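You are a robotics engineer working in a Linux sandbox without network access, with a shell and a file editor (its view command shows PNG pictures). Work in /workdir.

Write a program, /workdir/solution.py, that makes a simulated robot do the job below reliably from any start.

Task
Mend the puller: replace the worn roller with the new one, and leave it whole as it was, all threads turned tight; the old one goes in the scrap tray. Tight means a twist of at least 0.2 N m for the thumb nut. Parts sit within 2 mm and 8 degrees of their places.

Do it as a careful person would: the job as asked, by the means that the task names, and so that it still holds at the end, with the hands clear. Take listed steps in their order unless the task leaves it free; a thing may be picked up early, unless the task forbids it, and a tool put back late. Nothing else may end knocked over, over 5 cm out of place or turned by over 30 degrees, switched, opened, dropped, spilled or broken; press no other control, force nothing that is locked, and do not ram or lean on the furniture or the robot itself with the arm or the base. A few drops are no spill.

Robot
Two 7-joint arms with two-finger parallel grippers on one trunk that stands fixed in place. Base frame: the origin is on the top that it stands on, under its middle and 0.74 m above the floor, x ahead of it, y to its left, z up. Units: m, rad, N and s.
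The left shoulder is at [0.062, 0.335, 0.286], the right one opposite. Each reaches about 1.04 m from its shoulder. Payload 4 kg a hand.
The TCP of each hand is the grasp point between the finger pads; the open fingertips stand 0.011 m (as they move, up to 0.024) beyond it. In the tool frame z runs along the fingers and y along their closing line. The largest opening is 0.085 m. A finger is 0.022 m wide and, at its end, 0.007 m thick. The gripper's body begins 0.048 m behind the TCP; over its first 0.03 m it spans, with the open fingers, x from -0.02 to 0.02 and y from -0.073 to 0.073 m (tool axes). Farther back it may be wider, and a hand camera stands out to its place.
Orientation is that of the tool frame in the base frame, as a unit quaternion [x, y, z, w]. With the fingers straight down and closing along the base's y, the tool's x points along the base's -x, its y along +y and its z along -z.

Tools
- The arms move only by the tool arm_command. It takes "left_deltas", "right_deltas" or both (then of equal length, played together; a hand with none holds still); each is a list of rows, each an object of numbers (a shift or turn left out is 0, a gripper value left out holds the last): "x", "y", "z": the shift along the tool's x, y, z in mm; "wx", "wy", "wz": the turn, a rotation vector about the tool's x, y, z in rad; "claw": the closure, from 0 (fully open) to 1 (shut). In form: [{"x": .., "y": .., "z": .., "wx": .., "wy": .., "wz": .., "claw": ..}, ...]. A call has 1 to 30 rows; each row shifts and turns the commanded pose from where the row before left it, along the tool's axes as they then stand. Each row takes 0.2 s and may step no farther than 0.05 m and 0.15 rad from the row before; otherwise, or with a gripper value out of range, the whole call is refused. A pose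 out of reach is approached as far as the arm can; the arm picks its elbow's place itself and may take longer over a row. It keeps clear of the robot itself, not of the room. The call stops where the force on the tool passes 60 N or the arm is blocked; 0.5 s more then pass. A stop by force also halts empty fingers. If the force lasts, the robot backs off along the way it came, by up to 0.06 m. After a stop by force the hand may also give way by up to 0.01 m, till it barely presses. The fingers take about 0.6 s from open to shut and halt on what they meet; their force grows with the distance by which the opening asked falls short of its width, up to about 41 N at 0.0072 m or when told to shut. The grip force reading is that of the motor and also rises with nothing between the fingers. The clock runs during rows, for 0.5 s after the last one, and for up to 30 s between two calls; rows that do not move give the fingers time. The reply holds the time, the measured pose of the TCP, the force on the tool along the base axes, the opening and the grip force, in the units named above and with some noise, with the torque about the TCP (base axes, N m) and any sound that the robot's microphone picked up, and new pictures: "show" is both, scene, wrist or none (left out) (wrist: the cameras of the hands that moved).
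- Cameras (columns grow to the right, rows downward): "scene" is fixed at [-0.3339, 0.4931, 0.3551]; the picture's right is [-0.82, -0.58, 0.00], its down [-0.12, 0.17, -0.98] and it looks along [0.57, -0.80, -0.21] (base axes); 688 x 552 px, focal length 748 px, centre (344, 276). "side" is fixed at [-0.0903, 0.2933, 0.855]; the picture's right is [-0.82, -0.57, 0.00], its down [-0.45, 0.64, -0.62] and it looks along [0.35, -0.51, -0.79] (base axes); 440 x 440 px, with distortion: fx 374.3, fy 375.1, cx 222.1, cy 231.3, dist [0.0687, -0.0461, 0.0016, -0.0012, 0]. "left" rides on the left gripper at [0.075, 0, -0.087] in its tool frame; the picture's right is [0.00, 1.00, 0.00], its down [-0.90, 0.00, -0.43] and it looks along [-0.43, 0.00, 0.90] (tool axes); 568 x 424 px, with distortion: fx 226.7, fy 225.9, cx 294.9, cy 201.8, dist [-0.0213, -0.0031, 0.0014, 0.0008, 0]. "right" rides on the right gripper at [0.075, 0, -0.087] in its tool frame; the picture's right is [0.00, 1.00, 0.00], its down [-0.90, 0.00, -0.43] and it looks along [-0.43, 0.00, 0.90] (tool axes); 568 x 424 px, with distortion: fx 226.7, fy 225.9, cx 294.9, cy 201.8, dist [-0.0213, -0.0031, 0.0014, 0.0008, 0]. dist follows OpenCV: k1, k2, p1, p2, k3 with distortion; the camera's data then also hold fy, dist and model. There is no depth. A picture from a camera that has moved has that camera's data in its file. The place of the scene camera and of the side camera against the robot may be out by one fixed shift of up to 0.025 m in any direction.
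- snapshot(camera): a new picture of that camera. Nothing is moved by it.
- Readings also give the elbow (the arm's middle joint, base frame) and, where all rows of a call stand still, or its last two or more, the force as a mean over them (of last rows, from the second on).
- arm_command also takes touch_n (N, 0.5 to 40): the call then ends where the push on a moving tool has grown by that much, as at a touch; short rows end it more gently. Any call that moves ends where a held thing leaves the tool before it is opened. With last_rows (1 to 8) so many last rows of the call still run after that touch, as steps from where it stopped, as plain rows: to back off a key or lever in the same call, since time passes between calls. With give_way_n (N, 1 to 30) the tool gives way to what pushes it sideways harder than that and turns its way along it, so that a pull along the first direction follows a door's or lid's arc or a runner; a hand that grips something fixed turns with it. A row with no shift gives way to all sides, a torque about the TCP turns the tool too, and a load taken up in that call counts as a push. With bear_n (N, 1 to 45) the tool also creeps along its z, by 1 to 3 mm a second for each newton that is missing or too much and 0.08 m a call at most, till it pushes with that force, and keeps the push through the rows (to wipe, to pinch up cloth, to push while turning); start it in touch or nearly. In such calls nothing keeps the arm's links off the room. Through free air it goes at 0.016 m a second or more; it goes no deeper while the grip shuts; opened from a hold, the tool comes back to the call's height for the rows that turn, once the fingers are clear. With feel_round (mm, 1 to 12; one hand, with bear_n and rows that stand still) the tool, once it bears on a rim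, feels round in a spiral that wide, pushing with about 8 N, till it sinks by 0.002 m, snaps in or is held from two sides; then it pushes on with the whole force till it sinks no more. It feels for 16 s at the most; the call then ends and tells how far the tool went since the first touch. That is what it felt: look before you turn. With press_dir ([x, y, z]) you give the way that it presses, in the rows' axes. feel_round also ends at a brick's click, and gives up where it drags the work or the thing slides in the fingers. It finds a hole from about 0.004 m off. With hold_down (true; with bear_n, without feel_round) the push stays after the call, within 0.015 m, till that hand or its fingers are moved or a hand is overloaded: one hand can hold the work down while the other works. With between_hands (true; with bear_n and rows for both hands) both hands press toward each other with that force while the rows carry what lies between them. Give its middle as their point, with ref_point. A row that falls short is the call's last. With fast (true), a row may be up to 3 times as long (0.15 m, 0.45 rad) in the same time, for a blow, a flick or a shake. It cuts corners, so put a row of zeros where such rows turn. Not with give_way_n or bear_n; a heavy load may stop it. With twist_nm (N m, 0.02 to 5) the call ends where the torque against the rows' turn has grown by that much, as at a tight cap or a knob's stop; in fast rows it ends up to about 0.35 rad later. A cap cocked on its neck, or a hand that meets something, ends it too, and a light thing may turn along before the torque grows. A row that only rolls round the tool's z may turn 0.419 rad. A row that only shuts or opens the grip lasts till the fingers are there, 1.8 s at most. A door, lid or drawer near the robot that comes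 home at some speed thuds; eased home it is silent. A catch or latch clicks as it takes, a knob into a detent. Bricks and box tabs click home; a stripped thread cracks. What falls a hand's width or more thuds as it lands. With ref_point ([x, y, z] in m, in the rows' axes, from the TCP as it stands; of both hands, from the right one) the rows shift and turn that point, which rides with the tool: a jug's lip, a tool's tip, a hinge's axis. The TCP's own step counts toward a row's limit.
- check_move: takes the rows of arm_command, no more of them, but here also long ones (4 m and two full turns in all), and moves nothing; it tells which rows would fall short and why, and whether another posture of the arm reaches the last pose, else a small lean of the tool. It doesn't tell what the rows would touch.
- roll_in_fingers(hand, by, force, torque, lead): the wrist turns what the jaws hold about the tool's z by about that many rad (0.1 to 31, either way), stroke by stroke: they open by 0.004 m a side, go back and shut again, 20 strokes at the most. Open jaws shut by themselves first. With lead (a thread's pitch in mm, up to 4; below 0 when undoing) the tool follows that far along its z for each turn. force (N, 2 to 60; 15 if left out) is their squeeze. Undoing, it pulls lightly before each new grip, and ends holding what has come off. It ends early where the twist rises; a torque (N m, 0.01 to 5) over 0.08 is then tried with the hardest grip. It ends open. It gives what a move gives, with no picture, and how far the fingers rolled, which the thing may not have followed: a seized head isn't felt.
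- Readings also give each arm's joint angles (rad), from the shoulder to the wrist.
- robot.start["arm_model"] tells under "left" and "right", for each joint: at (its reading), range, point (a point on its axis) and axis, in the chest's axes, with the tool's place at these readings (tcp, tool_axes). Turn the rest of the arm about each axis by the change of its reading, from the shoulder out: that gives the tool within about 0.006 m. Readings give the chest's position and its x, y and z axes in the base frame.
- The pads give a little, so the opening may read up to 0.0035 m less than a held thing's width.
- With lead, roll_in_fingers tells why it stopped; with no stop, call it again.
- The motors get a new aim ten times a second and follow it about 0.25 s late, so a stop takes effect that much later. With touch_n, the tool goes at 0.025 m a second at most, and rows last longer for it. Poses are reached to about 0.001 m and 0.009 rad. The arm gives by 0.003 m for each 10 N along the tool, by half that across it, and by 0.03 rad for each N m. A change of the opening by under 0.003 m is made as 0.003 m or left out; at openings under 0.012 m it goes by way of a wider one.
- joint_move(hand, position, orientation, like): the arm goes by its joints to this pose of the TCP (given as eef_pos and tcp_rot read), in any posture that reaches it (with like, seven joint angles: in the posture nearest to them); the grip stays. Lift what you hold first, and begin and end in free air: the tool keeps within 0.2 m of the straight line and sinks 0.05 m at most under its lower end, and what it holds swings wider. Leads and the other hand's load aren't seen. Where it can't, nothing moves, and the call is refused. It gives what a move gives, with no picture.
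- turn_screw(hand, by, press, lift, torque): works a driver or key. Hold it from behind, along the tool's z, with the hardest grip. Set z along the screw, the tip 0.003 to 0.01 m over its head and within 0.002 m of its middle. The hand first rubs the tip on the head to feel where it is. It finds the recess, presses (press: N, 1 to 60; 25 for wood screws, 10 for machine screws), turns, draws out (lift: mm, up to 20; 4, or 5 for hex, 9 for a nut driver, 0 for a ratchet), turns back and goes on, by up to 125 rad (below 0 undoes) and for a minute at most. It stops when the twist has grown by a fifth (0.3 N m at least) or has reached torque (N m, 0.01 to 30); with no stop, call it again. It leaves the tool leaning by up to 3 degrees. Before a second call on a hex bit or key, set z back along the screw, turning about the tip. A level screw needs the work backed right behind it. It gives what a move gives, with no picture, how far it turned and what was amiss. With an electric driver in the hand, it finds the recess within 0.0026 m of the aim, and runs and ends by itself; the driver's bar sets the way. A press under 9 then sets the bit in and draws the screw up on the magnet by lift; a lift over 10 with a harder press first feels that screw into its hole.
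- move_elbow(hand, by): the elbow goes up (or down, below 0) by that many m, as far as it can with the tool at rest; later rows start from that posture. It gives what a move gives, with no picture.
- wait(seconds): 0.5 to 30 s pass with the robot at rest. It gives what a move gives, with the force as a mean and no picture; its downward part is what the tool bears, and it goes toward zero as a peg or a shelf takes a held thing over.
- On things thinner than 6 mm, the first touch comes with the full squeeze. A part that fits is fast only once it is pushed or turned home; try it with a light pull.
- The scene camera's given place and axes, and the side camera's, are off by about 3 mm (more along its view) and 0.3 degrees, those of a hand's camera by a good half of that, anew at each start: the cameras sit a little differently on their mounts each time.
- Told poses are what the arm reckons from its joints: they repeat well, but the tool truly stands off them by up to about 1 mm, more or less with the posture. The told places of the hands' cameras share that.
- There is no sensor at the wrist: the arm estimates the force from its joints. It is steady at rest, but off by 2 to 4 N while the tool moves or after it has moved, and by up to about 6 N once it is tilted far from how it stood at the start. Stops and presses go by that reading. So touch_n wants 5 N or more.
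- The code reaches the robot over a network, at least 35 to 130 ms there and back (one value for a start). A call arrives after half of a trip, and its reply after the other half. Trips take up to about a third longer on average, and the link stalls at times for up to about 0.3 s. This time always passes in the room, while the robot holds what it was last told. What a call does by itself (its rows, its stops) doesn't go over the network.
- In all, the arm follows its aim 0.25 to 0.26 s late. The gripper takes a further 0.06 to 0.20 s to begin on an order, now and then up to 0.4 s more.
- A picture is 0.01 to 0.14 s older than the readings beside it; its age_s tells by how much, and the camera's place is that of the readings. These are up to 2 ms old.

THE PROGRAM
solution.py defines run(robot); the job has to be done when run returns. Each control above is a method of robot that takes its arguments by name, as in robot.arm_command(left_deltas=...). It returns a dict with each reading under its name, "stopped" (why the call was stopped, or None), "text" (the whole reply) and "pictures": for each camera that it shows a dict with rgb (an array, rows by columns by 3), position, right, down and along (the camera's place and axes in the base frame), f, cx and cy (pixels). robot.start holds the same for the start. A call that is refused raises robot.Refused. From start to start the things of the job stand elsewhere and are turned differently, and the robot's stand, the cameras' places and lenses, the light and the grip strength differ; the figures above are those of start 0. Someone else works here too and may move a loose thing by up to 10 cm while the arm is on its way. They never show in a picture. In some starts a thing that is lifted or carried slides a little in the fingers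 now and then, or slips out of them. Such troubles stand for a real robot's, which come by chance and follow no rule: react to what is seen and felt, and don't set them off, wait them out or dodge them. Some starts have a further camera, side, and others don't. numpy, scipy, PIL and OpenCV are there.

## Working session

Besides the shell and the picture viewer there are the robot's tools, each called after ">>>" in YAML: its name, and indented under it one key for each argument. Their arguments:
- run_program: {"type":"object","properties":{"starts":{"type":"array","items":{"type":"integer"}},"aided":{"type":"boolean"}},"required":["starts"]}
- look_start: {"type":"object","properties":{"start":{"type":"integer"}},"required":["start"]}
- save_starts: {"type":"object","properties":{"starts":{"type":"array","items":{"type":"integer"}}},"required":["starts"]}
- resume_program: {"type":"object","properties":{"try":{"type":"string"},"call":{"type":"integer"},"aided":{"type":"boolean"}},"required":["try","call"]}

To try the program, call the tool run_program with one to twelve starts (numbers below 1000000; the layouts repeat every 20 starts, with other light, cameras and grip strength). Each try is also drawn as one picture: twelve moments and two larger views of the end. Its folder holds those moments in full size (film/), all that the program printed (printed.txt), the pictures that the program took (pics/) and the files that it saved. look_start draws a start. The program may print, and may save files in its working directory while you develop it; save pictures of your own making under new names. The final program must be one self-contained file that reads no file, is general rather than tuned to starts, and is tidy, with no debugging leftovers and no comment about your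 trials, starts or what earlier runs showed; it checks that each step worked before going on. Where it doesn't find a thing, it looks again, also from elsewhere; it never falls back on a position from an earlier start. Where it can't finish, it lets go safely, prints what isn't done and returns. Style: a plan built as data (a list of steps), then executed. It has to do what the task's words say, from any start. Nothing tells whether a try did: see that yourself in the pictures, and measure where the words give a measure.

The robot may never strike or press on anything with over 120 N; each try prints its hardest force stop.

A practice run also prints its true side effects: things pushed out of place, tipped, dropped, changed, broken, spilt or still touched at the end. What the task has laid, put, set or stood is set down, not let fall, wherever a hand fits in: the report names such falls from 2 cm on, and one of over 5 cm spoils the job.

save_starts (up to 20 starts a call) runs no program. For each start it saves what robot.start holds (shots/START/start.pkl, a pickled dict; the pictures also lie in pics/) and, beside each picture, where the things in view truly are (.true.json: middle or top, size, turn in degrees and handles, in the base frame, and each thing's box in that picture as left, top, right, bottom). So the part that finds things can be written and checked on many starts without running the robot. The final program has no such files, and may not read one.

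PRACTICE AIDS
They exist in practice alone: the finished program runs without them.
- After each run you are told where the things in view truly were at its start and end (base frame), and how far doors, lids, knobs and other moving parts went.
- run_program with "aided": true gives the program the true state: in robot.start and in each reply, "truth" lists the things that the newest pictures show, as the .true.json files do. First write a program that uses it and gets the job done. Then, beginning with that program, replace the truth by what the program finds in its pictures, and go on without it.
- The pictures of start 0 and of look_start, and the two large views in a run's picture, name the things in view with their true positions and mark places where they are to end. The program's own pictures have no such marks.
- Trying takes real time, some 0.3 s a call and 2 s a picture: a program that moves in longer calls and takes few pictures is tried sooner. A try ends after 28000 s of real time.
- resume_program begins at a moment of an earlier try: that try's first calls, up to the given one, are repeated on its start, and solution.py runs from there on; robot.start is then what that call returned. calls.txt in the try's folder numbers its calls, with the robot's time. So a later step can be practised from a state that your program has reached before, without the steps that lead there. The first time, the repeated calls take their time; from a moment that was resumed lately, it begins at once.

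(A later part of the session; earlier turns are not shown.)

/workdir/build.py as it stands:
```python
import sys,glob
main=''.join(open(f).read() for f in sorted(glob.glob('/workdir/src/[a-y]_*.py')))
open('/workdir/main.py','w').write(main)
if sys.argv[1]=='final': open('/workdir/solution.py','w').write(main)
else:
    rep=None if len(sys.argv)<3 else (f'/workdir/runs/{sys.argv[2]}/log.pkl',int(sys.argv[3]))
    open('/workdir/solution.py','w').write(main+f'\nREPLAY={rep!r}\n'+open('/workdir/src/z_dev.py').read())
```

```bash
cd /workdir && cat src/d_job.py src/z_dev.py
```

```text
# ---------------------------------------------------------------- the job

SURVEY_SPOTS = [(0.30, -0.20), (0.24, -0.02), (0.24, 0.17)]
FURTHER_SPOTS = [(0.42, 0.05), (0.44, -0.16), (0.36, -0.36), (0.14, 0.04), (0.14, -0.10)]
SURVEY_HEIGHT, CLEAR_HEIGHT, HOVER = 0.33, 0.14, 0.055
SLACK = 0.014       # the fingers open this much wider than a part
HOME_YAW = -np.pi / 2
YAWS = HOME_YAW + np.radians(np.arange(-240, 136, 15))
LEANS = np.radians(np.arange(-40, 41, 5))
NUDGES = [(0, 0), (0.001, 0), (-0.001, 0), (0, 0.001), (0, -0.001)]
TIGHT = 0.3         # N m; more than is asked, as the wrist's reading is rough


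@dataclass
class Hold:
    """How a part sits in the hand: its top and its axes in the tool's frame, and the pose it was taken with."""
    name: str
    top: np.ndarray
    axes: np.ndarray
    turn: float     # the hand's yaw less the part's heading
    lean: float

    @property
    def foot(self):
        return self.top + KINDS[self.name].foot @ self.axes.T

    def poses(self, spots, floor, yaws, leans):
        """The poses that stand the part on floor with its middle over spots."""
        poses = np.stack(np.broadcast_arrays(spots[..., 0], spots[..., 1], floor, yaws, leans), -1).astype(float)
        foot = self.foot @ tool_axes(poses).swapaxes(-1, -2)
        poses[..., :2] -= foot[..., :2].mean(-2)
        poses[..., 2] -= foot[..., 2].min(-1)
        return poses


class Job:
    def __init__(self, robot):
        self.arm, self.idle_arm = Arm(robot, "right"), Arm(robot, "left")
        self.bench = Bench([self.arm.shoulder, self.idle_arm.shoulder])
        self.places = self.bench.places
        self.mount = np.zeros(6)
        self.hold = None
        self.seated = set()

    # ---- the steps of the plan

    def make_room(self):
        """Raise both hands, put the left one aside and unfold the right arm."""
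        for arm, pose in ((self.idle_arm, [0.40, 0.45, 0.42, 0.9, 0]), (self.arm, [0.30, -0.20, 0.38, HOME_YAW, 0])):
            arm.push(arm.pose + UP * (0.42 - arm.pose[2]))
            arm.restart()
            arm.unfold(np.array(pose))

    def survey(self):
        """Look over the table from above: find the puller, the new roller, the tray and the bare places."""
        views, found = [], {}
        wanted = {"gear cover": 0.075, "new roller": NEW_ROLLER.height, "scrap tray": TRAY.height}
        for number, spot in enumerate(SURVEY_SPOTS + FURTHER_SPOTS, 1):
            self.arm.move(np.array([*spot, SURVEY_HEIGHT, HOME_YAW, 0]))
            views.append(self.arm.view(self.mount))
            self.bench.bare |= views[-1].bare_table(self.bench.points)
            if number < len(SURVEY_SPOTS):
                continue
            area = self.bench.enclosed()
            for (name, top), view in product(wanted.items(), views):
                seen = match(view, KINDS[name], np.array([0.27, -0.05, top]), 0.38,
                             lambda points: self.bench.at(area, points), headings_of(KINDS[name], 0.002), 0.002)
                found[name] = max(found.get(name, seen), seen, key=lambda result: result[0])
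            views = []
            if min(score for score, _ in found.values()) > 0.4:
                break
        else:
            raise Trouble("not seen: " + ", ".join(name for name, (score, _) in found.items() if score <= 0.4))
        self.places.update({name: place for name, (_, place) in found.items()})
        cover = self.places["gear cover"]
        self.bench.puller = Place(cover.top * [1, 1, 0], cover.heading)

    def measure_puller(self):
        """Look at the puller with the hand turned three ways, which gives its place and the camera's mount."""
        bench, views, sightings = self.bench, [], []
        for turn, along, height in ((0, 0, 0.19), (0, -0.04, 0.125), (-1, 0, 0.125), (-2, 0.04, 0.125), (0, 0, 0.125)):
            pose = np.array([*bench.on_puller(0, along, height), self.puller_yaw() + turn * np.pi / 2, 0])
            if not views:
                self.arm.move(pose + UP * (SURVEY_HEIGHT - height))
            self.arm.move(pose)
            views.append(self.arm.view(self.mount))
            headings = bench.puller.heading + np.radians(np.arange(-6, 6.1, 1.5))
            score, place = match(views[-1], COVER, bench.on_puller(0, 0, 0.075), 0.02, anywhere, headings, 0.001)
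            sightings += [(*place.top[:2], place.heading)] if score > 0.3 else []
        if len(sightings) < 3:
            raise Trouble("the gear cover does not show from near")
        edges, start = whole_puller_edges(), np.mean(sightings, axis=0)

        def scene(numbers):
            return [(view.mounted(numbers[3:]), placed(edges, [*numbers[:2], 0], turned(numbers[2]))) for view in views]

        fits = [fit(scene, [*start + [0, 0, flip], *np.zeros(6)], [0.01, 0.01, 0.05] + [0.002] * 3 + [0.003] * 3,
                    (7, 5, 3, 2, 1.5, 1.5)) for flip in (0, np.pi)]
        numbers, share = max(fits, key=lambda result: result[1])
        if share < 0.6:
            raise Trouble("the puller does not look as it should")
        bench.puller, self.mount = Place(np.array([*numbers[:2], 0]), numbers[2]), numbers[3:]
        self.seated = set(PARTS) - {"new roller"}
        self.places.update({name: self.seat(name) for name in self.seated})
        bench.map_strangers()

    def unscrew(self, name):
        """Turn a thumb nut off its thread, half a turn at a stroke, till a light pull lifts it."""
        arm, place = self.arm, self.places[name]
        self.reach_round(name, self.puller_yaw() - 0.75 * np.pi)
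        for _ in range(30):
            rise = min(THREAD_PITCH / 2, self.loose_nut_top(name) - place.top[2])
            arm.roll(np.pi, opening=0, after=rise)
            self.check_grip(name)
            place.top[2] += rise
            if rise < THREAD_PITCH / 2 and self.nut_is_free():
                self.take_hold(name)
                return
            arm.roll(-np.pi, opening=NUT.width + 0.01)
        raise Trouble(f"the {name} does not come off")

    def take_off(self, name):
        self.fetch(name)
        self.set_aside()

    def scrap(self, name):
        """Stand a part in the middle of the scrap tray."""
        if name in self.seated:
            self.look_for("scrap tray")
        self.fetch(name)
        for _ in range(4):
            tray = self.places["scrap tray"]
            yaws, leans = np.array(list(product(YAWS, LEANS))).T
            poses = self.hold.poses(tray.top, TRAY_FLOOR, yaws, leans)
            pose = self.best_of(poses, hand_balls(KINDS[name].width + SLACK), ["scrap tray"])
            self.travel(pose + UP * 0.09)
            if not self.locate(self.arm.view(self.mount), "scrap tray"):
                self.search("scrap tray")
            if np.linalg.norm(self.places["scrap tray"].top - tray.top) < 0.006:
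                break
        else:
            raise Trouble("the scrap tray does not stay put")
        self.travel(pose + UP * 0.03)
        self.set_down(pose, Place(np.array([*tray.top[:2], TRAY_FLOOR + KINDS[name].height])))

    def put_on(self, name):
        """Thread a part onto its shaft or studs and lower it onto its seat."""
        arm, kind, seat = self.arm, KINDS[name], self.seat(name)
        if kind is NUT:
            seat.top[2] = self.loose_nut_top(name)
        self.fetch(name)
        if self.hold.lean:
            self.set_aside()
            self.fetch(name)
        entry = SHAFT_TOP if PARTS[name][1] in (WHEEL_SHAFT, ROLLER_SHAFT) else STUD_TOP
        for nudge in NUDGES:
            self.travel(self.over_seat(seat, entry + 0.008))
            self.check_hold()
            shift = np.array([*arm.axes[:2, :2] @ nudge, 0, 0, 0])
            self.carry(self.over_seat(seat, entry + 0.003) + shift, 0.004)
            arm.push(self.over_seat(seat, entry - 0.005) + shift, 0.002)
            self.check_grip(name)
            if arm.tcp[2] - arm.pose[2] < 0.0025:
                break
            arm.push(self.over_seat(seat, entry + 0.008) + shift, 0.004)
        else:
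            self.regrip("does not go on")
        if not kind.round:
            self.check_hold(adopt=False)
        self.set_down(self.over_seat(seat, seat.top[2] - kind.height), seat, on_puller=True)

    def screw_tight(self, name):
        """Run a thumb nut down its thread, half a turn at a stroke, and tighten it."""
        arm, place, seat_top = self.arm, self.places[name], self.seat(name).top[2]
        self.reach_round(name, self.puller_yaw() + 0.25 * np.pi)
        engaged = place.top[2] < self.loose_nut_top(name)
        for _ in range(30):
            press = 0 if engaged else 0.002
            fall = min(THREAD_PITCH / 2, place.top[2] - seat_top)
            start = arm.pose.copy()
            resisted = arm.roll(-np.pi, opening=0, before=-press, after=press - fall, twist_nm=0.25)
            self.check_grip(name)
            engaged = engaged or not self.nut_is_free()
            place.top[2] -= fall * engaged
            if resisted and self.tighten(start):
                self.places[name] = self.seat(name)
                self.let_go(name)
                return
            arm.roll(start[3] - arm.pose[3], opening=NUT.width + 0.01)
            if resisted or not engaged:
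                arm.move(start - UP * fall * engaged)
        raise Trouble(f"the {name} does not get tight")

    def withdraw(self):
        self.travel(np.array([*SURVEY_SPOTS[1], SURVEY_HEIGHT, HOME_YAW, 0]))
        self.arm.fingers(FULL_OPENING)

    # ---- when a step fails

    def back_off(self):
        """Get the hand clear of the work; a part that is no longer in it counts as lying below it."""
        arm = self.arm
        if self.hold and abs(arm.opening - KINDS[self.hold.name].width) > 0.004:
            kind = KINDS[self.hold.name]
            self.places[self.hold.name] = Place(np.array([*arm.tcp[:2], kind.height]), arm.pose[3] - self.hold.turn)
            self.hold = None
        if not self.hold:
            arm.fingers(arm.opening + 0.01)
        if arm.pose[2] < CLEAR_HEIGHT:
            arm.push(arm.pose + UP * (CLEAR_HEIGHT - arm.pose[2]), 0.012)

    def give_up(self):
        """Put down what is in the hand and leave the table."""
        for move in ([self.set_aside] if self.hold else []) + ([self.withdraw] if self.seated else []):
            try:
                move()
            except Trouble as trouble:
                print(f"While letting go: {trouble}")

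    # ---- the puller

    def seat(self, name):
        _, along, top = PARTS[name]
        return Place(self.bench.on_puller(0, along, top), self.bench.puller.heading)

    def loose_nut_top(self, name):
        return self.seat(name).top[2] + THREAD_LENGTH

    def puller_yaw(self):
        """The yaw at which the fingers close across the puller."""
        return HOME_YAW + wrapped(2 * self.bench.puller.heading) / 2

    def over_seat(self, seat, floor):
        """The pose that has the held part over its seat with its foot at the height of floor."""
        yaw = self.puller_yaw()
        if not KINDS[self.hold.name].round:
            yaw = HOME_YAW - 0.5 + wrapped(seat.heading + self.hold.turn - HOME_YAW + 0.5)
        return self.hold.poses(seat.top, floor, yaw, 0)

    def nut_is_free(self):
        """Pull lightly at the nut in the fingers: it follows only if it is off its thread."""
        arm, pose, height = self.arm, self.arm.pose.copy(), self.arm.tcp[2]
        arm.push(pose + UP * 0.0035, 0.002)
        followed = arm.tcp[2] - height
        arm.push(pose, 0.002)
        return followed > 0.0022

    def tighten(self, start):
        """Grip the nut anew and turn it on slowly. Tells whether the wrist then feels it to be tight."""
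        arm = self.arm
        arm.roll(start[3] - arm.pose[3], opening=NUT.width + 0.01)
        arm.move(start)
        arm.roll(-0.3, rate=0.05)
        twists = [arm.twist]
        for number in range(10):
            arm.roll(-0.08, opening=None if number else 0, rate=0.05)
            twists.append(arm.twist)
        return np.mean(twists[-3:]) - twists[0] > 0.15

    # ---- finding things

    def locate(self, view, name, span=0.012):
        """Measure a thing near where it is thought to be. Tells whether it is there."""
        kind, place = KINDS[name], self.places[name]
        headings = [0.0] if kind.round else place.heading + np.radians(np.arange(-9, 9.1, 1.5))
        score, seen = match(view, kind, place.top, span, anywhere, headings, 0.001)
        if score < 0.35:
            return False

        def scene(numbers):
            return [(view, placed(kind.edges, [*numbers[:2], place.top[2]], turned(numbers[2])))]

        fits = [fit(scene, [*seen.top[:2], seen.heading + flip], [0.003, 0.003, 1e-6 if kind.round else 0.05],
                    blur=kind.blur) for flip in ((0,) if kind.round else (0, np.pi))]
        (x, y, heading), share = max(fits, key=lambda result: result[1])
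        if share < 0.3:
            return False
        self.places[name] = Place(np.array([x, y, place.top[2]]), heading)
        return True

    def look_from_above(self, spot, height):
        yaws, leans = np.array(list(product(YAWS, LEANS))).T
        poses = np.stack(np.broadcast_arrays(*spot[:2], height, yaws, leans), -1)
        self.travel(self.best_of(poses, self.balls(), rise=0))
        return self.arm.view(self.mount)

    def look_for(self, name):
        if not self.locate(self.look_from_above(self.places[name].top, CLEAR_HEIGHT), name):
            self.search(name)

    def search(self, name):
        """Look for a thing that is not where it was, from above that place and from round about it."""
        kind, bench = KINDS[name], self.bench
        last = self.places.pop(name)
        others = bench.blocks()

        def allowed(points):
            return (bench.at(bench.gap, points) > 0) & (bench.beside(others, points).min(-1) > 0)

        self.places[name] = last
        for x, y, height in [(0, 0, 0.24), (0, 0.1, 0.2), (0, -0.1, 0.2), (-0.1, 0, 0.2), (0.1, 0, 0.2), (0, 0.1, 0.33)]:
            try:
                view = self.look_from_above(last.top + [x, y, 0], height)
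            except Trouble:
                continue
            step = 0.0012 if kind.round else 0.002
            score, place = match(view, kind, np.array([*last.top[:2] + [x, y], kind.height]), 0.2, allowed,
                                 headings_of(kind, step), step)
            if score > 0.5:
                self.places[name] = place
                self.seated.discard(name)
                return
        raise Trouble(f"the {name} is nowhere to be seen")

    # ---- getting about

    def balls(self):
        """The hand as it is now, with what it holds."""
        balls = hand_balls(self.arm.opening)
        if self.hold:
            balls = np.vstack([balls, np.pad(self.hold.foot, ((0, 0), (0, 1)))])
        return balls

    def way_to(self, pose):
        """Up, across and down to a pose, crossing as low as there is room; None if there is no such way."""
        start, balls = self.arm.pose, self.balls()
        count = int(np.linalg.norm((pose - start) * [1, 1, 0, 0.1, 0.3]) / 0.006) + 2
        lowest = max(start[2], pose[2])
        if count == 2:
            return [pose]
        for height in np.arange(lowest, max(lowest, 0.36) + 0.005, 0.01):
            across = np.linspace(start, pose, count)
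            across[:, 2] = height
            if self.arm.reaches(across[1:]).all() and self.bench.room(across, balls).min() > 0.012:
                return [across[0], across[-1], pose]
        return None

    def travel(self, pose):
        way = self.way_to(pose)
        if way is None:
            raise Trouble("there is no free way for the hand")
        for waypoint in way:
            if abs(waypoint - self.arm.pose).max() > 0.0003:
                self.carry(waypoint)

    def carry(self, pose, step=0.04):
        self.arm.move(pose, step)
        if self.hold:
            self.check_grip(self.hold.name)

    def best_of(self, poses, balls, without=(), costs=0.0, rise=HOVER):
        """Of poses, the one that the arm can get down to with the most room and the least lean."""
        costs = costs + 0.05 * abs(poses[:, 3] - HOME_YAW) + abs(poses[:, 4]) + 0.3 * (poses[:, 4] != 0)
        reached = self.arm.reaches(poses) & self.arm.reaches(poses + UP * rise)
        poses, costs = poses[reached], costs[reached]
        room = self.bench.room(poses, balls, without) if len(poses) else costs
        costs = costs + 40 * (0.012 - room).clip(0) + 200 * (0.004 - room).clip(0)
        for index in [index for index in np.argsort(costs) if room[index] > 0][:12]:
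            way = self.way_to(poses[index] + UP * rise)
            if way is not None and self.arm.can_follow(way + [poses[index]]):
                return poses[index]
        raise Trouble("there is no room for the hand")

    # ---- taking and putting

    def grasps(self, name, yaws, leans):
        """The poses that have the fingers round a part where it is."""
        kind, top = KINDS[name], self.places[name].top
        depth = np.minimum(kind.depth, kind.height - 0.0015 - 0.011 * abs(np.sin(leans)))
        poses = np.stack(np.broadcast_arrays(top[0], top[1], top[2] - depth / 2, yaws, leans), -1).astype(float)
        ahead = depth / 2 / np.cos(leans) - fingertip(kind.width)
        poses[..., :3] += tool_axes(poses)[..., 2] * np.asarray(ahead)[..., None]
        return poses

    def reach_round(self, name, yaw):
        """Bring the open fingers round a part that is on the puller."""
        pose = self.grasps(name, yaw, 0.0)
        self.arm.fingers(KINDS[name].width + SLACK)
        self.travel(pose + UP * (0.105 + fingertip(KINDS[name].width) - pose[2]))
        self.descend(pose)

    def descend(self, pose):
        self.arm.move(pose, 0.01, touch_n=10)

    def fetch(self, name):
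        """Have a part in the hand, clear of the table and the puller."""
        arm, kind = self.arm, KINDS[name]
        if not self.hold:
            if name in self.seated:
                self.reach_round(name, self.puller_yaw())
            else:
                self.reach_round_loose(name)
            arm.fingers(0)
            self.check_grip(name)
            self.take_hold(name)
        foot = (arm.pose[:3] + self.hold.foot @ arm.axes.T)[:, 2].min()
        clear = STUD_TOP + 0.013 if foot > BASE_TOP / 2 else 0.015
        if foot < clear:
            self.carry(arm.pose + UP * (clear - foot), 0.01)

    def reach_round_loose(self, name):
        """Bring the open fingers round a part on the table, as seen from right over it."""
        arm, kind = self.arm, KINDS[name]
        arm.fingers(kind.width + SLACK)
        for _ in range(5):
            before = self.places[name]
            across = before.heading + np.pi * np.arange(-3.5, 3)
            yaws, leans = np.array(list(product(YAWS if kind.round else across, LEANS))).T
            pose = self.best_of(self.grasps(name, yaws, leans), hand_balls(kind.width + SLACK), [name])
            self.travel(pose + UP * HOVER)
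            if not self.locate(arm.view(self.mount), name):
                self.search(name)
            turn = 0 if kind.round else wrapped(2 * (self.places[name].heading - before.heading)) / 2
            if np.linalg.norm(self.places[name].top - before.top) < 0.003 and abs(turn) < 0.05:
                pose = self.grasps(name, pose[3] + turn, pose[4])
                arm.move(pose + UP * (kind.depth + 0.008))
                self.descend(pose)
                return
        raise Trouble(f"the {name} does not stay put")

    def take_hold(self, name):
        arm, place = self.arm, self.places.pop(name)
        top = (place.top - arm.tcp) @ arm.axes * [1, 0, 1]
        turn = arm.pose[3] - place.heading
        lean = arm.pose[4] if abs(arm.pose[4]) > 0.03 else 0.0
        self.hold = Hold(name, top, tool_axes([0, 0, 0, turn, lean]).T, turn, lean)
        self.seated.discard(name)

    def check_grip(self, name):
        if abs(self.arm.opening - KINDS[name].width) > 0.004:
            raise Trouble(f"the {name} is not between the fingers")

    def check_hold(self, adopt=True):
        """See whether the part still sits in the fingers as it was taken; if not, take it anew."""
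        hold, kind, view = self.hold, KINDS[self.hold.name], self.arm.view(self.mount)

        def scene(numbers):
            axes = Rotation.from_rotvec([0, *numbers[3:]]).as_matrix() @ hold.axes
            return [(view, placed(placed(kind.edges, hold.top + numbers[:3], axes), view.tcp, view.tool))]

        doubt = [0.003, 0.0005, 1e-6, 1e-6, 1e-6] if kind.round else [0.003, 0.0005, 0.0005, 0.05, 0.01]
        numbers, share = fit(scene, np.zeros(5), doubt, (5, 3, 2, 1.5), kind.blur)
        if abs(numbers[0]) > 0.0015 or abs(numbers[3]) > 0.035 or share < 0.25:
            self.regrip("has slid in the fingers")

    def regrip(self, why):
        name = self.hold.name
        self.fetch(name)
        self.set_aside()
        raise Trouble(f"the {name} {why}")

    def set_aside(self):
        """Stand the held part on a bare place near the puller, with room round it."""
        hold, kind, bench = self.hold, KINDS[self.hold.name], self.bench
        spots = bench.points[::4, ::4][bench.bare[::4, ::4]]
        spots = spots[np.linalg.norm(spots[:, :2] - self.arm.shoulder[:2], axis=1) < 0.63]
        choices = []
        for yaw in HOME_YAW + np.pi / 4 * np.array([0, -1, -2, 1] if kind.round else [0, -1, -2, -3, 1, 2]):
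            outline = spots[:, None] + kind.foot[::2] @ turned(yaw - hold.turn).T
            margin = np.minimum(bench.beside(bench.blocks(), outline).min(-1), bench.at(bench.gap, outline)).min(-1)
            free = (margin > 0.018) & bench.at(bench.bare, outline).all(-1)
            far = np.linalg.norm(spots[free] - bench.puller.top, axis=1) + 4 * (0.03 - margin[free]).clip(0)
            choices.append(np.column_stack([hold.poses(spots[free], 0, yaw, hold.lean), far]))
        choices = np.concatenate(choices)
        choices = choices[self.arm.reaches(choices[:, :5] * [1, 1, 1, 1, 0])]
        pose = self.best_of(choices[:, :5], hand_balls(kind.width + SLACK), costs=choices[:, 5], rise=0.02)
        self.travel(pose + UP * 0.02)
        self.set_down(pose, Place(pose[:3] + tool_axes(pose) @ hold.top, pose[3] - hold.turn))

    def set_down(self, pose, place, on_puller=False):
        """Lower the held part till it stands, let go of it and see that it is in its place."""
        arm, name = self.arm, self.hold.name
        arm.push(pose - UP * 0.001, 0.004, touch_n=10)
        self.check_grip(name)
        if arm.tcp[2] - pose[2] > (0.0025 if on_puller else 0.012):
            if on_puller:
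                self.regrip("does not go down to its seat")
            raise Trouble(f"something is in the way of the {name}")
        self.hold, self.places[name] = None, place
        if on_puller:
            self.seated.add(name)
        self.let_go(name)

    def let_go(self, name):
        """Open the fingers, draw back and see that the part stays in its place."""
        arm, place = self.arm, self.places[name]
        arm.fingers(KINDS[name].width + SLACK)
        arm.move(arm.pose + UP * HOVER, 0.02)
        there = self.locate(arm.view(self.mount), name)
        if name in self.seated:
            self.places[name] = place


def anywhere(points):
    return True


def headings_of(kind, step):
    """The headings to try in a search with pixels of that size."""
    return [0.0] if kind.round else np.arange(-np.pi / 2, np.pi / 2, 2 * step / kind.radius)


def run(robot):
    job = Job(robot)
    for number, (action, *things) in enumerate(PLAN):
        for _ in range(ATTEMPTS):
            try:
                getattr(job, action)(*things)
                break
            except Trouble as trouble:
                print(f"{action}: {trouble}")
                job.back_off()
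        else:
            job.give_up()
            print("Not done:", "; ".join(" ".join(step) for step in PLAN[number:]))
            return
    print("The puller is mended and the worn roller is in the scrap tray.")


# ================= development hook (not part of the final program)
import pickle as _pk, time as _tm, traceback as _tb, os as _os
np.set_printoptions(suppress=True, linewidth=220, precision=1)
_LOG = []; _NOTES = open('notes.txt', 'w'); _T = [0.0]
def _note(*a):
    print(f'[{len(_LOG)} t{_T[0]:.0f}]', *a, file=_NOTES, flush=True)
class _Rec:
    def __init__(s, robot, old=None, upto=0):
        s.r = robot; s.Refused = robot.Refused; s.old = old; s.upto = upto; s.truth = {}
        s.start = old['start'] if old else robot.start
    def __getattr__(s, name):
        def f(**kw):
            i = len(_LOG)
            if i < s.upto:
                n, k, rep = s.old['log'][i]
                if n != name: _note('REPLAY MISMATCH', i, n, name)
                _LOG.append((n, k, rep)); rep = _unpack(rep)
            else:
                try: rep = getattr(s.r, name)(**kw)
                except s.Refused as e:
                    _note('REFUSED', name, e); _LOG.append((name, kw, {'refused': str(e)})); raise
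                _LOG.append((name, kw, _pack(rep)))
            if 'refused' in rep: raise s.Refused(rep['refused'])
            _T[0] = rep.get('t', _T[0])
            if rep.get('stopped'): _note('   STOP', rep['stopped'][:150], np.array(rep.get('right_eef_pos', 0)) * 1000)
            odd = [l for l in rep['text'].split('\n') if not l.startswith(('left_', 'right_', 'chest', 't:', 'right joints', 'left joints', 'every row', 'stopped'))]
            if odd: _note('   TEXT', ' | '.join(odd)[:250])
            return rep
        return f
def _pack(rep):
    rep = dict(rep); rep['pictures'] = {c: dict(p, rgb=cv2.imencode('.png', p['rgb'])[1]) for c, p in rep.get('pictures', {}).items()}; return rep
def _unpack(rep):
    rep = dict(rep); rep['pictures'] = {c: dict(p, rgb=cv2.imdecode(p['rgb'], 1)) for c, p in rep.get('pictures', {}).items()}; return rep
def _wrap(owner, name, say):
    g = globals() if owner is None else None
    f = g[name] if g else getattr(owner, name)
    def w(*a, **k):
        r = f(*a, **k); say(r, *a, **k); return r
    if g: g[name] = w
    else: setattr(owner, name, w)
def _truth(job, name):
    key = {'new roller': 'roller'}.get(name, name.replace('left ', '').replace('right ', ''))
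    ts = [t for t in job.arm.reply.get('truth') or [] if t['name'] == key]
    if not ts: return ''
    p = job.places[name].top if name in job.places else job.arm.tcp
    t = min(ts, key=lambda t: np.linalg.norm(np.array(t['centre'][:2]) - p[:2]))
    return f"truth {np.array(t['centre']) * 1000} yaw {t['yaw']} tilt {t['tilt']}"
_wrap(None, 'match', lambda r, v, kind, *a: _note('   match %.2f' % r[0], r[1] and (r[1].top * 1000, round(float(np.degrees(r[1].heading)), 1))))
_wrap(None, 'fit', lambda r, *a, **k: _note('   fit %.2f' % r[1], r[0] * 1000))
_wrap(Job, 'locate', lambda r, job, v, name, *a, **k: _note('  locate', name, r, job.places[name].top * 1000, _truth(job, name)))
_wrap(Job, 'best_of', lambda r, job, poses, balls, without=(), **k: _note('  best', r[:3] * 1000, np.degrees(r[3:]), 'room', job.bench.room(r[None], balls, without) * 1000))
_wrap(Job, 'take_hold', lambda r, job, name: _note('  hold', name, job.hold.top * 1000, 'op', job.arm.opening, 'grip', job.arm.reply['right_grasp_force']))
_wrap(Job, 'nut_is_free', lambda r, job: _note('  free', r, (np.diff([_LOG[i][2]['right_eef_pos'][2] for i in (-3, -2, -1)]) * 1000), [_LOG[i][2]['right_force'][2] for i in (-3, -2, -1)]))
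_wrap(Arm, 'roll', lambda r, arm, angle, **k: arm.opening < 0.03 and _note('  roll %.2f' % angle, (arm.tcp - arm.aim) * 1000, 'F', arm.reply['right_force'], 'Mz', arm.twist, [(t['centre'][2], t['yaw']) for t in arm.reply.get('truth') or [] if t['name'] == 'thumb nut' and np.linalg.norm(t['centre'][:2] - arm.tcp[:2]) < 0.01]))
_wrap(Arm, 'push', lambda r, arm, pose, step=0.04, **k: step < 0.005 and _note('  push', pose[:3] * 1000, 'off', (arm.tcp - pose[:3]) * 1000, 'F', arm.reply['right_force']))
def _steps():
    for name in {s[0] for s in PLAN}:
        def mk(name, f):
            def w(job, *a):
                _note('STEP', name, *a)
                try: return f(job, *a)
                except Trouble as e: _note('TROUBLE', e); raise
            return w
        setattr(Job, name, mk(name, getattr(Job, name)))
_steps()
_run = run
def run(robot):
    old = _pk.load(open(REPLAY[0], 'rb')) if REPLAY else None
    rec = _Rec(robot, old, REPLAY[1] if REPLAY else 0)
    try: _run(rec)
    except Exception: _note(_tb.format_exc()); raise
    finally: _pk.dump({'start': rec.start, 'log': _LOG}, open('log.pkl', 'wb'))
```

```bash
cd /workdir && python3 build.py dev && python3 -c "import solution" ; rm -f notes.txt
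```

```text
(no output)
```

>>> run_program:
  starts: [0,5,8,15]
  aided: true

```text
start 0: the program ran to its end; ended at 428 s after 307 calls; force stops 0; side effects: none; picture: runs/012_start0/film.png
truly, at the start (base frame, m): roller middle [0.101, -0.23, 0.015], turned -30.0 degrees; knurled wheel middle [0.14, 0.008, 0.029], turned -90.0 degrees; bearing plate middle [0.14, 0.025, 0.049], turned -90.0 degrees; large gear middle [0.14, 0.04, 0.058], turned -90.0 degrees; small gear middle [0.14, 0.008, 0.058], turned -90.0 degrees; gear cover middle [0.14, 0.025, 0.071], turned -90.0 degrees; spacer middle [0.14, 0.085, 0.06], turned -90.0 degrees; spacer middle [0.14, -0.035, 0.06], turned -90.0 degrees; thumb nut middle [0.14, 0.085, 0.082], turned -90.0 degrees; thumb nut middle [0.14, -0.035, 0.082], turned -90.0 degrees; worn roller middle [0.14, 0.04, 0.029], turned -90.0 degrees; scrap top [0.27, -0.29, 0.004], turned -90.0 degrees; elastic puller leaflet middle [0.429, -0.115, 0.133], turned -90.0 degrees; scrap tray middle [0.27, -0.29, 0.014], turned -90.0 degrees
truly, at the end (base frame, m): roller middle [0.101, -0.23, 0.015], turned -30.0 degrees; knurled wheel middle [0.14, 0.008, 0.029], turned -90.0 degrees; bearing plate middle [-0.1, 0.11, 0.004], turned -90.0 degrees; large gear middle [0.249, 0.194, 0.005], turned -89.0 degrees; small gear middle [0.272, 0.135, 0.005], turned -90.0 degrees; gear cover middle [-0.016, 0.16, 0.004], turned -90.0 degrees; spacer middle [0.104, -0.082, 0.007], turned -90.0 degrees; spacer middle [0.224, 0.146, 0.007], turned -90.0 degrees; thumb nut middle [0.224, -0.106, 0.008], turned 56.0 degrees; thumb nut middle [0.056, 0.146, 0.008], turned 55.0 degrees; worn roller middle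 [0.14, 0.04, 0.029], turned -90.0 degrees; scrap top [0.27, -0.29, 0.004], turned -90.0 degrees; elastic puller leaflet middle [0.429, -0.115, 0.133], turned -90.0 degrees; tension unit leaflet middle [0.429, 0.485, 0.133], turned -90.0 degrees; scrap tray middle [0.27, -0.29, 0.014], turned -90.0 degrees
take_off: stopped in row 7 (right hand): the held thing left the tool; the commanded pose is now the measured one
scrap: there is no room for the hand
scrap: there is no room for the hand
scrap: there is no room for the hand
scrap: there is no room for the hand
scrap: there is no room for the hand
scrap: there is no room for the hand
scrap: there is no room for the hand
scrap: there is no room for the hand
Not done: scrap worn roller; put_on new roller; put_on bearing plate; put_on large gear; put_on small gear; put_on left spacer; put_on right spacer; put_on gear cover; put_on left thumb nut; screw_tight left thumb nut; put_on right thumb nut; screw_tight right thumb nut; withdraw

start 5: the program ran to its end; ended at 932 s after 562 calls; force stops 0; side effects: none; picture: runs/012_start5/film.png
truly, at the start (base frame, m): roller middle [0.249, -0.075, 0.015], turned 0.0 degrees; knurled wheel middle [0.29, 0.008, 0.029], turned -90.0 degrees; bearing plate middle [0.29, 0.025, 0.049], turned -90.0 degrees; gear cover middle [0.29, 0.025, 0.071], turned -90.0 degrees; spacer middle [0.29, 0.085, 0.06], turned -90.0 degrees; thumb nut middle [0.29, 0.085, 0.082], turned -90.0 degrees; thumb nut middle [0.29, -0.035, 0.082], turned -90.0 degrees; worn roller middle [0.29, 0.04, 0.029], turned -90.0 degrees; scrap top [0.36, -0.131, 0.004], turned -8.0 degrees; elastic puller leaflet middle [0.569, -0.067, 0.133], turned -94.0 degrees; scrap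 tray middle [0.36, -0.131, 0.014], turned -8.0 degrees; tension unit leaflet middle [0.579, 0.485, 0.133], turned -90.0 degrees
truly, at the end (base frame, m): roller middle [0.29, 0.04, 0.029], turned 14.0 degrees; knurled wheel middle [0.29, 0.008, 0.029], turned -90.0 degrees; bearing plate middle [0.29, 0.025, 0.049], turned -90.0 degrees; gear cover middle [0.29, 0.025, 0.071], turned -90.0 degrees; spacer middle [0.29, 0.085, 0.06], turned -89.0 degrees; thumb nut middle [0.29, 0.085, 0.082], turned 33.0 degrees; thumb nut middle [0.29, -0.035, 0.082], turned 30.0 degrees; worn roller middle [0.362, -0.129, 0.019], turned -90.0 degrees; scrap top [0.36, -0.131, 0.004], turned -8.0 degrees; scrap tray middle [0.36, -0.131, 0.014], turned -8.0 degrees; tension unit leaflet middle [0.579, 0.485, 0.133], turned -90.0 degrees; elastic puller leaflet middle [0.569, -0.067, 0.133], turned -94.0 degrees
The puller is mended and the worn roller is in the scrap tray.

start 8: the program ran to its end; ended at 463 s after 239 calls; force stops 0; side effects: none; picture: runs/012_start8/film.png
truly, at the start (base frame, m): roller middle [0.408, 0.001, 0.015], turned 173.0 degrees; knurled wheel middle [0.29, 0.008, 0.029], turned -90.0 degrees; bearing plate middle [0.29, 0.025, 0.049], turned -90.0 degrees; large gear middle [0.29, 0.04, 0.058], turned -90.0 degrees; gear cover middle [0.29, 0.025, 0.071], turned -90.0 degrees; spacer middle [0.29, -0.035, 0.06], turned -90.0 degrees; thumb nut middle [0.29, 0.085, 0.082], turned -90.0 degrees; thumb nut middle [0.29, -0.035, 0.082], turned -90.0 degrees; worn roller middle [0.29, 0.04, 0.029], turned -90.0 degrees; scrap top [0.327, -0.177, 0.004], turned -148.0 degrees; elastic puller leaflet middle [0.569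, -0.166, 0.133], turned -91.0 degrees; scrap tray middle [0.327, -0.177, 0.014], turned -148.0 degrees; tension unit leaflet middle [0.579, 0.485, 0.133], turned -90.0 degrees
truly, at the end (base frame, m): roller middle [0.29, 0.04, 0.029], turned 83.0 degrees; knurled wheel middle [0.29, 0.008, 0.029], turned -90.0 degrees; bearing plate middle [0.44, 0.17, 0.004], turned -45.0 degrees; large gear middle [0.175, -0.093, 0.005], turned -90.0 degrees; small gear middle [0.381, 0.146, 0.005], turned -90.0 degrees; gear cover middle [0.128, 0.075, 0.004], turned -90.0 degrees; spacer middle [0.428, 0.086, 0.007], turned -90.0 degrees; spacer middle [0.2, 0.135, 0.007], turned -90.0 degrees; thumb nut middle [0.26, -0.106, 0.008], turned 55.0 degrees; thumb nut middle [0.176, -0.033, 0.008], turned 54.0 degrees; worn roller middle [0.326, -0.176, 0.019], turned -90.0 degrees; scrap top [0.327, -0.177, 0.004], turned -148.0 degrees; tension unit leaflet middle [0.579, 0.485, 0.133], turned -90.0 degrees; elastic puller leaflet middle [0.569, -0.166, 0.133], turned -91.0 degrees; scrap tray middle [0.327, -0.177, 0.014], turned -148.0 degrees
put_on: there is no free way for the hand
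put_on: there is no free way for the hand
put_on: there is no free way for the hand
put_on: there is no free way for the hand
put_on: there is no free way for the hand
put_on: there is no free way for the hand
put_on: there is no free way for the hand
put_on: there is no free way for the hand
While letting go: there is no free way for the hand
Not done: put_on bearing plate; put_on large gear; put_on small gear; put_on left spacer; put_on right spacer; put_on gear cover; put_on left thumb nut; screw_tight left thumb nut; put_on right thumb nut; screw_tight right thumb nut; withdraw

start 15: the program ran to its end; ended at 391 s after 289 calls; force stops 0; side effects: none; picture: runs/012_start15/film.png
truly, at the start (base frame, m): roller middle [0.087, -0.096, 0.015], turned 153.0 degrees; knurled wheel middle [0.14, 0.058, 0.029], turned -90.0 degrees; bearing plate middle [0.14, 0.075, 0.049], turned -90.0 degrees; large gear middle [0.14, 0.09, 0.058], turned -90.0 degrees; small gear middle [0.14, 0.058, 0.058], turned -90.0 degrees; gear cover middle [0.14, 0.075, 0.071], turned -90.0 degrees; spacer middle [0.14, 0.135, 0.06], turned -90.0 degrees; spacer middle [0.14, 0.015, 0.06], turned -90.0 degrees; thumb nut middle [0.14, 0.135, 0.082], turned -90.0 degrees; thumb nut middle [0.14, 0.015, 0.082], turned -90.0 degrees; worn roller middle [0.14, 0.09, 0.029], turned -90.0 degrees; scrap top [0.231, -0.178, 0.004], turned 76.0 degrees; elastic puller leaflet middle [0.402, -0.02, 0.133], turned -90.0 degrees; tension unit leaflet middle [0.429, 0.535, 0.133], turned -90.0 degrees; scrap tray middle [0.231, -0.178, 0.014], turned 76.0 degrees
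truly, at the end (base frame, m): roller middle [0.087, -0.096, 0.015], turned 153.0 degrees; knurled wheel middle [0.14, 0.058, 0.029], turned -90.0 degrees; bearing plate middle [0.169, -0.054, 0.017], turned -14.0 degrees; large gear middle [0.212, -0.062, 0.005], turned -35.0 degrees; small gear middle [-0.017, 0.182, 0.005], turned -90.0 degrees; gear cover middle [-0.101, 0.111, 0.004], turned -90.0 degrees; thumb nut middle [-0.029, 0.122, 0.008], turned 55.0 degrees; thumb nut middle [0.15, -0.102, 0.011], turned 52.0 degrees; worn roller middle [0.14, 0.09, 0.029], turned -90.0 degrees; scrap top [0.231, -0.178, 0.004], turned 76.0 degrees; elastic puller leaflet middle [0.402, -0.02, 0.133], turned -90.0 degrees; tension unit leaflet middle [0.429, 0.535, 0.133], turned -90.0 degrees; scrap tray middle [0.231, -0.178, 0.014], turned 76.0 degrees
take_off: there is no room for the hand
take_off: there is no room for the hand
take_off: there is no room for the hand
take_off: there is no room for the hand
take_off: there is no room for the hand
take_off: there is no room for the hand
take_off: there is no room for the hand
take_off: there is no room for the hand
While letting go: there is no room for the hand
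Not done: take_off bearing plate; scrap worn roller; put_on new roller; put_on bearing plate; put_on large gear; put_on small gear; put_on left spacer; put_on right spacer; put_on gear cover; put_on left thumb nut; screw_tight left thumb nut; put_on right thumb nut; screw_tight right thumb nut; withdraw
```

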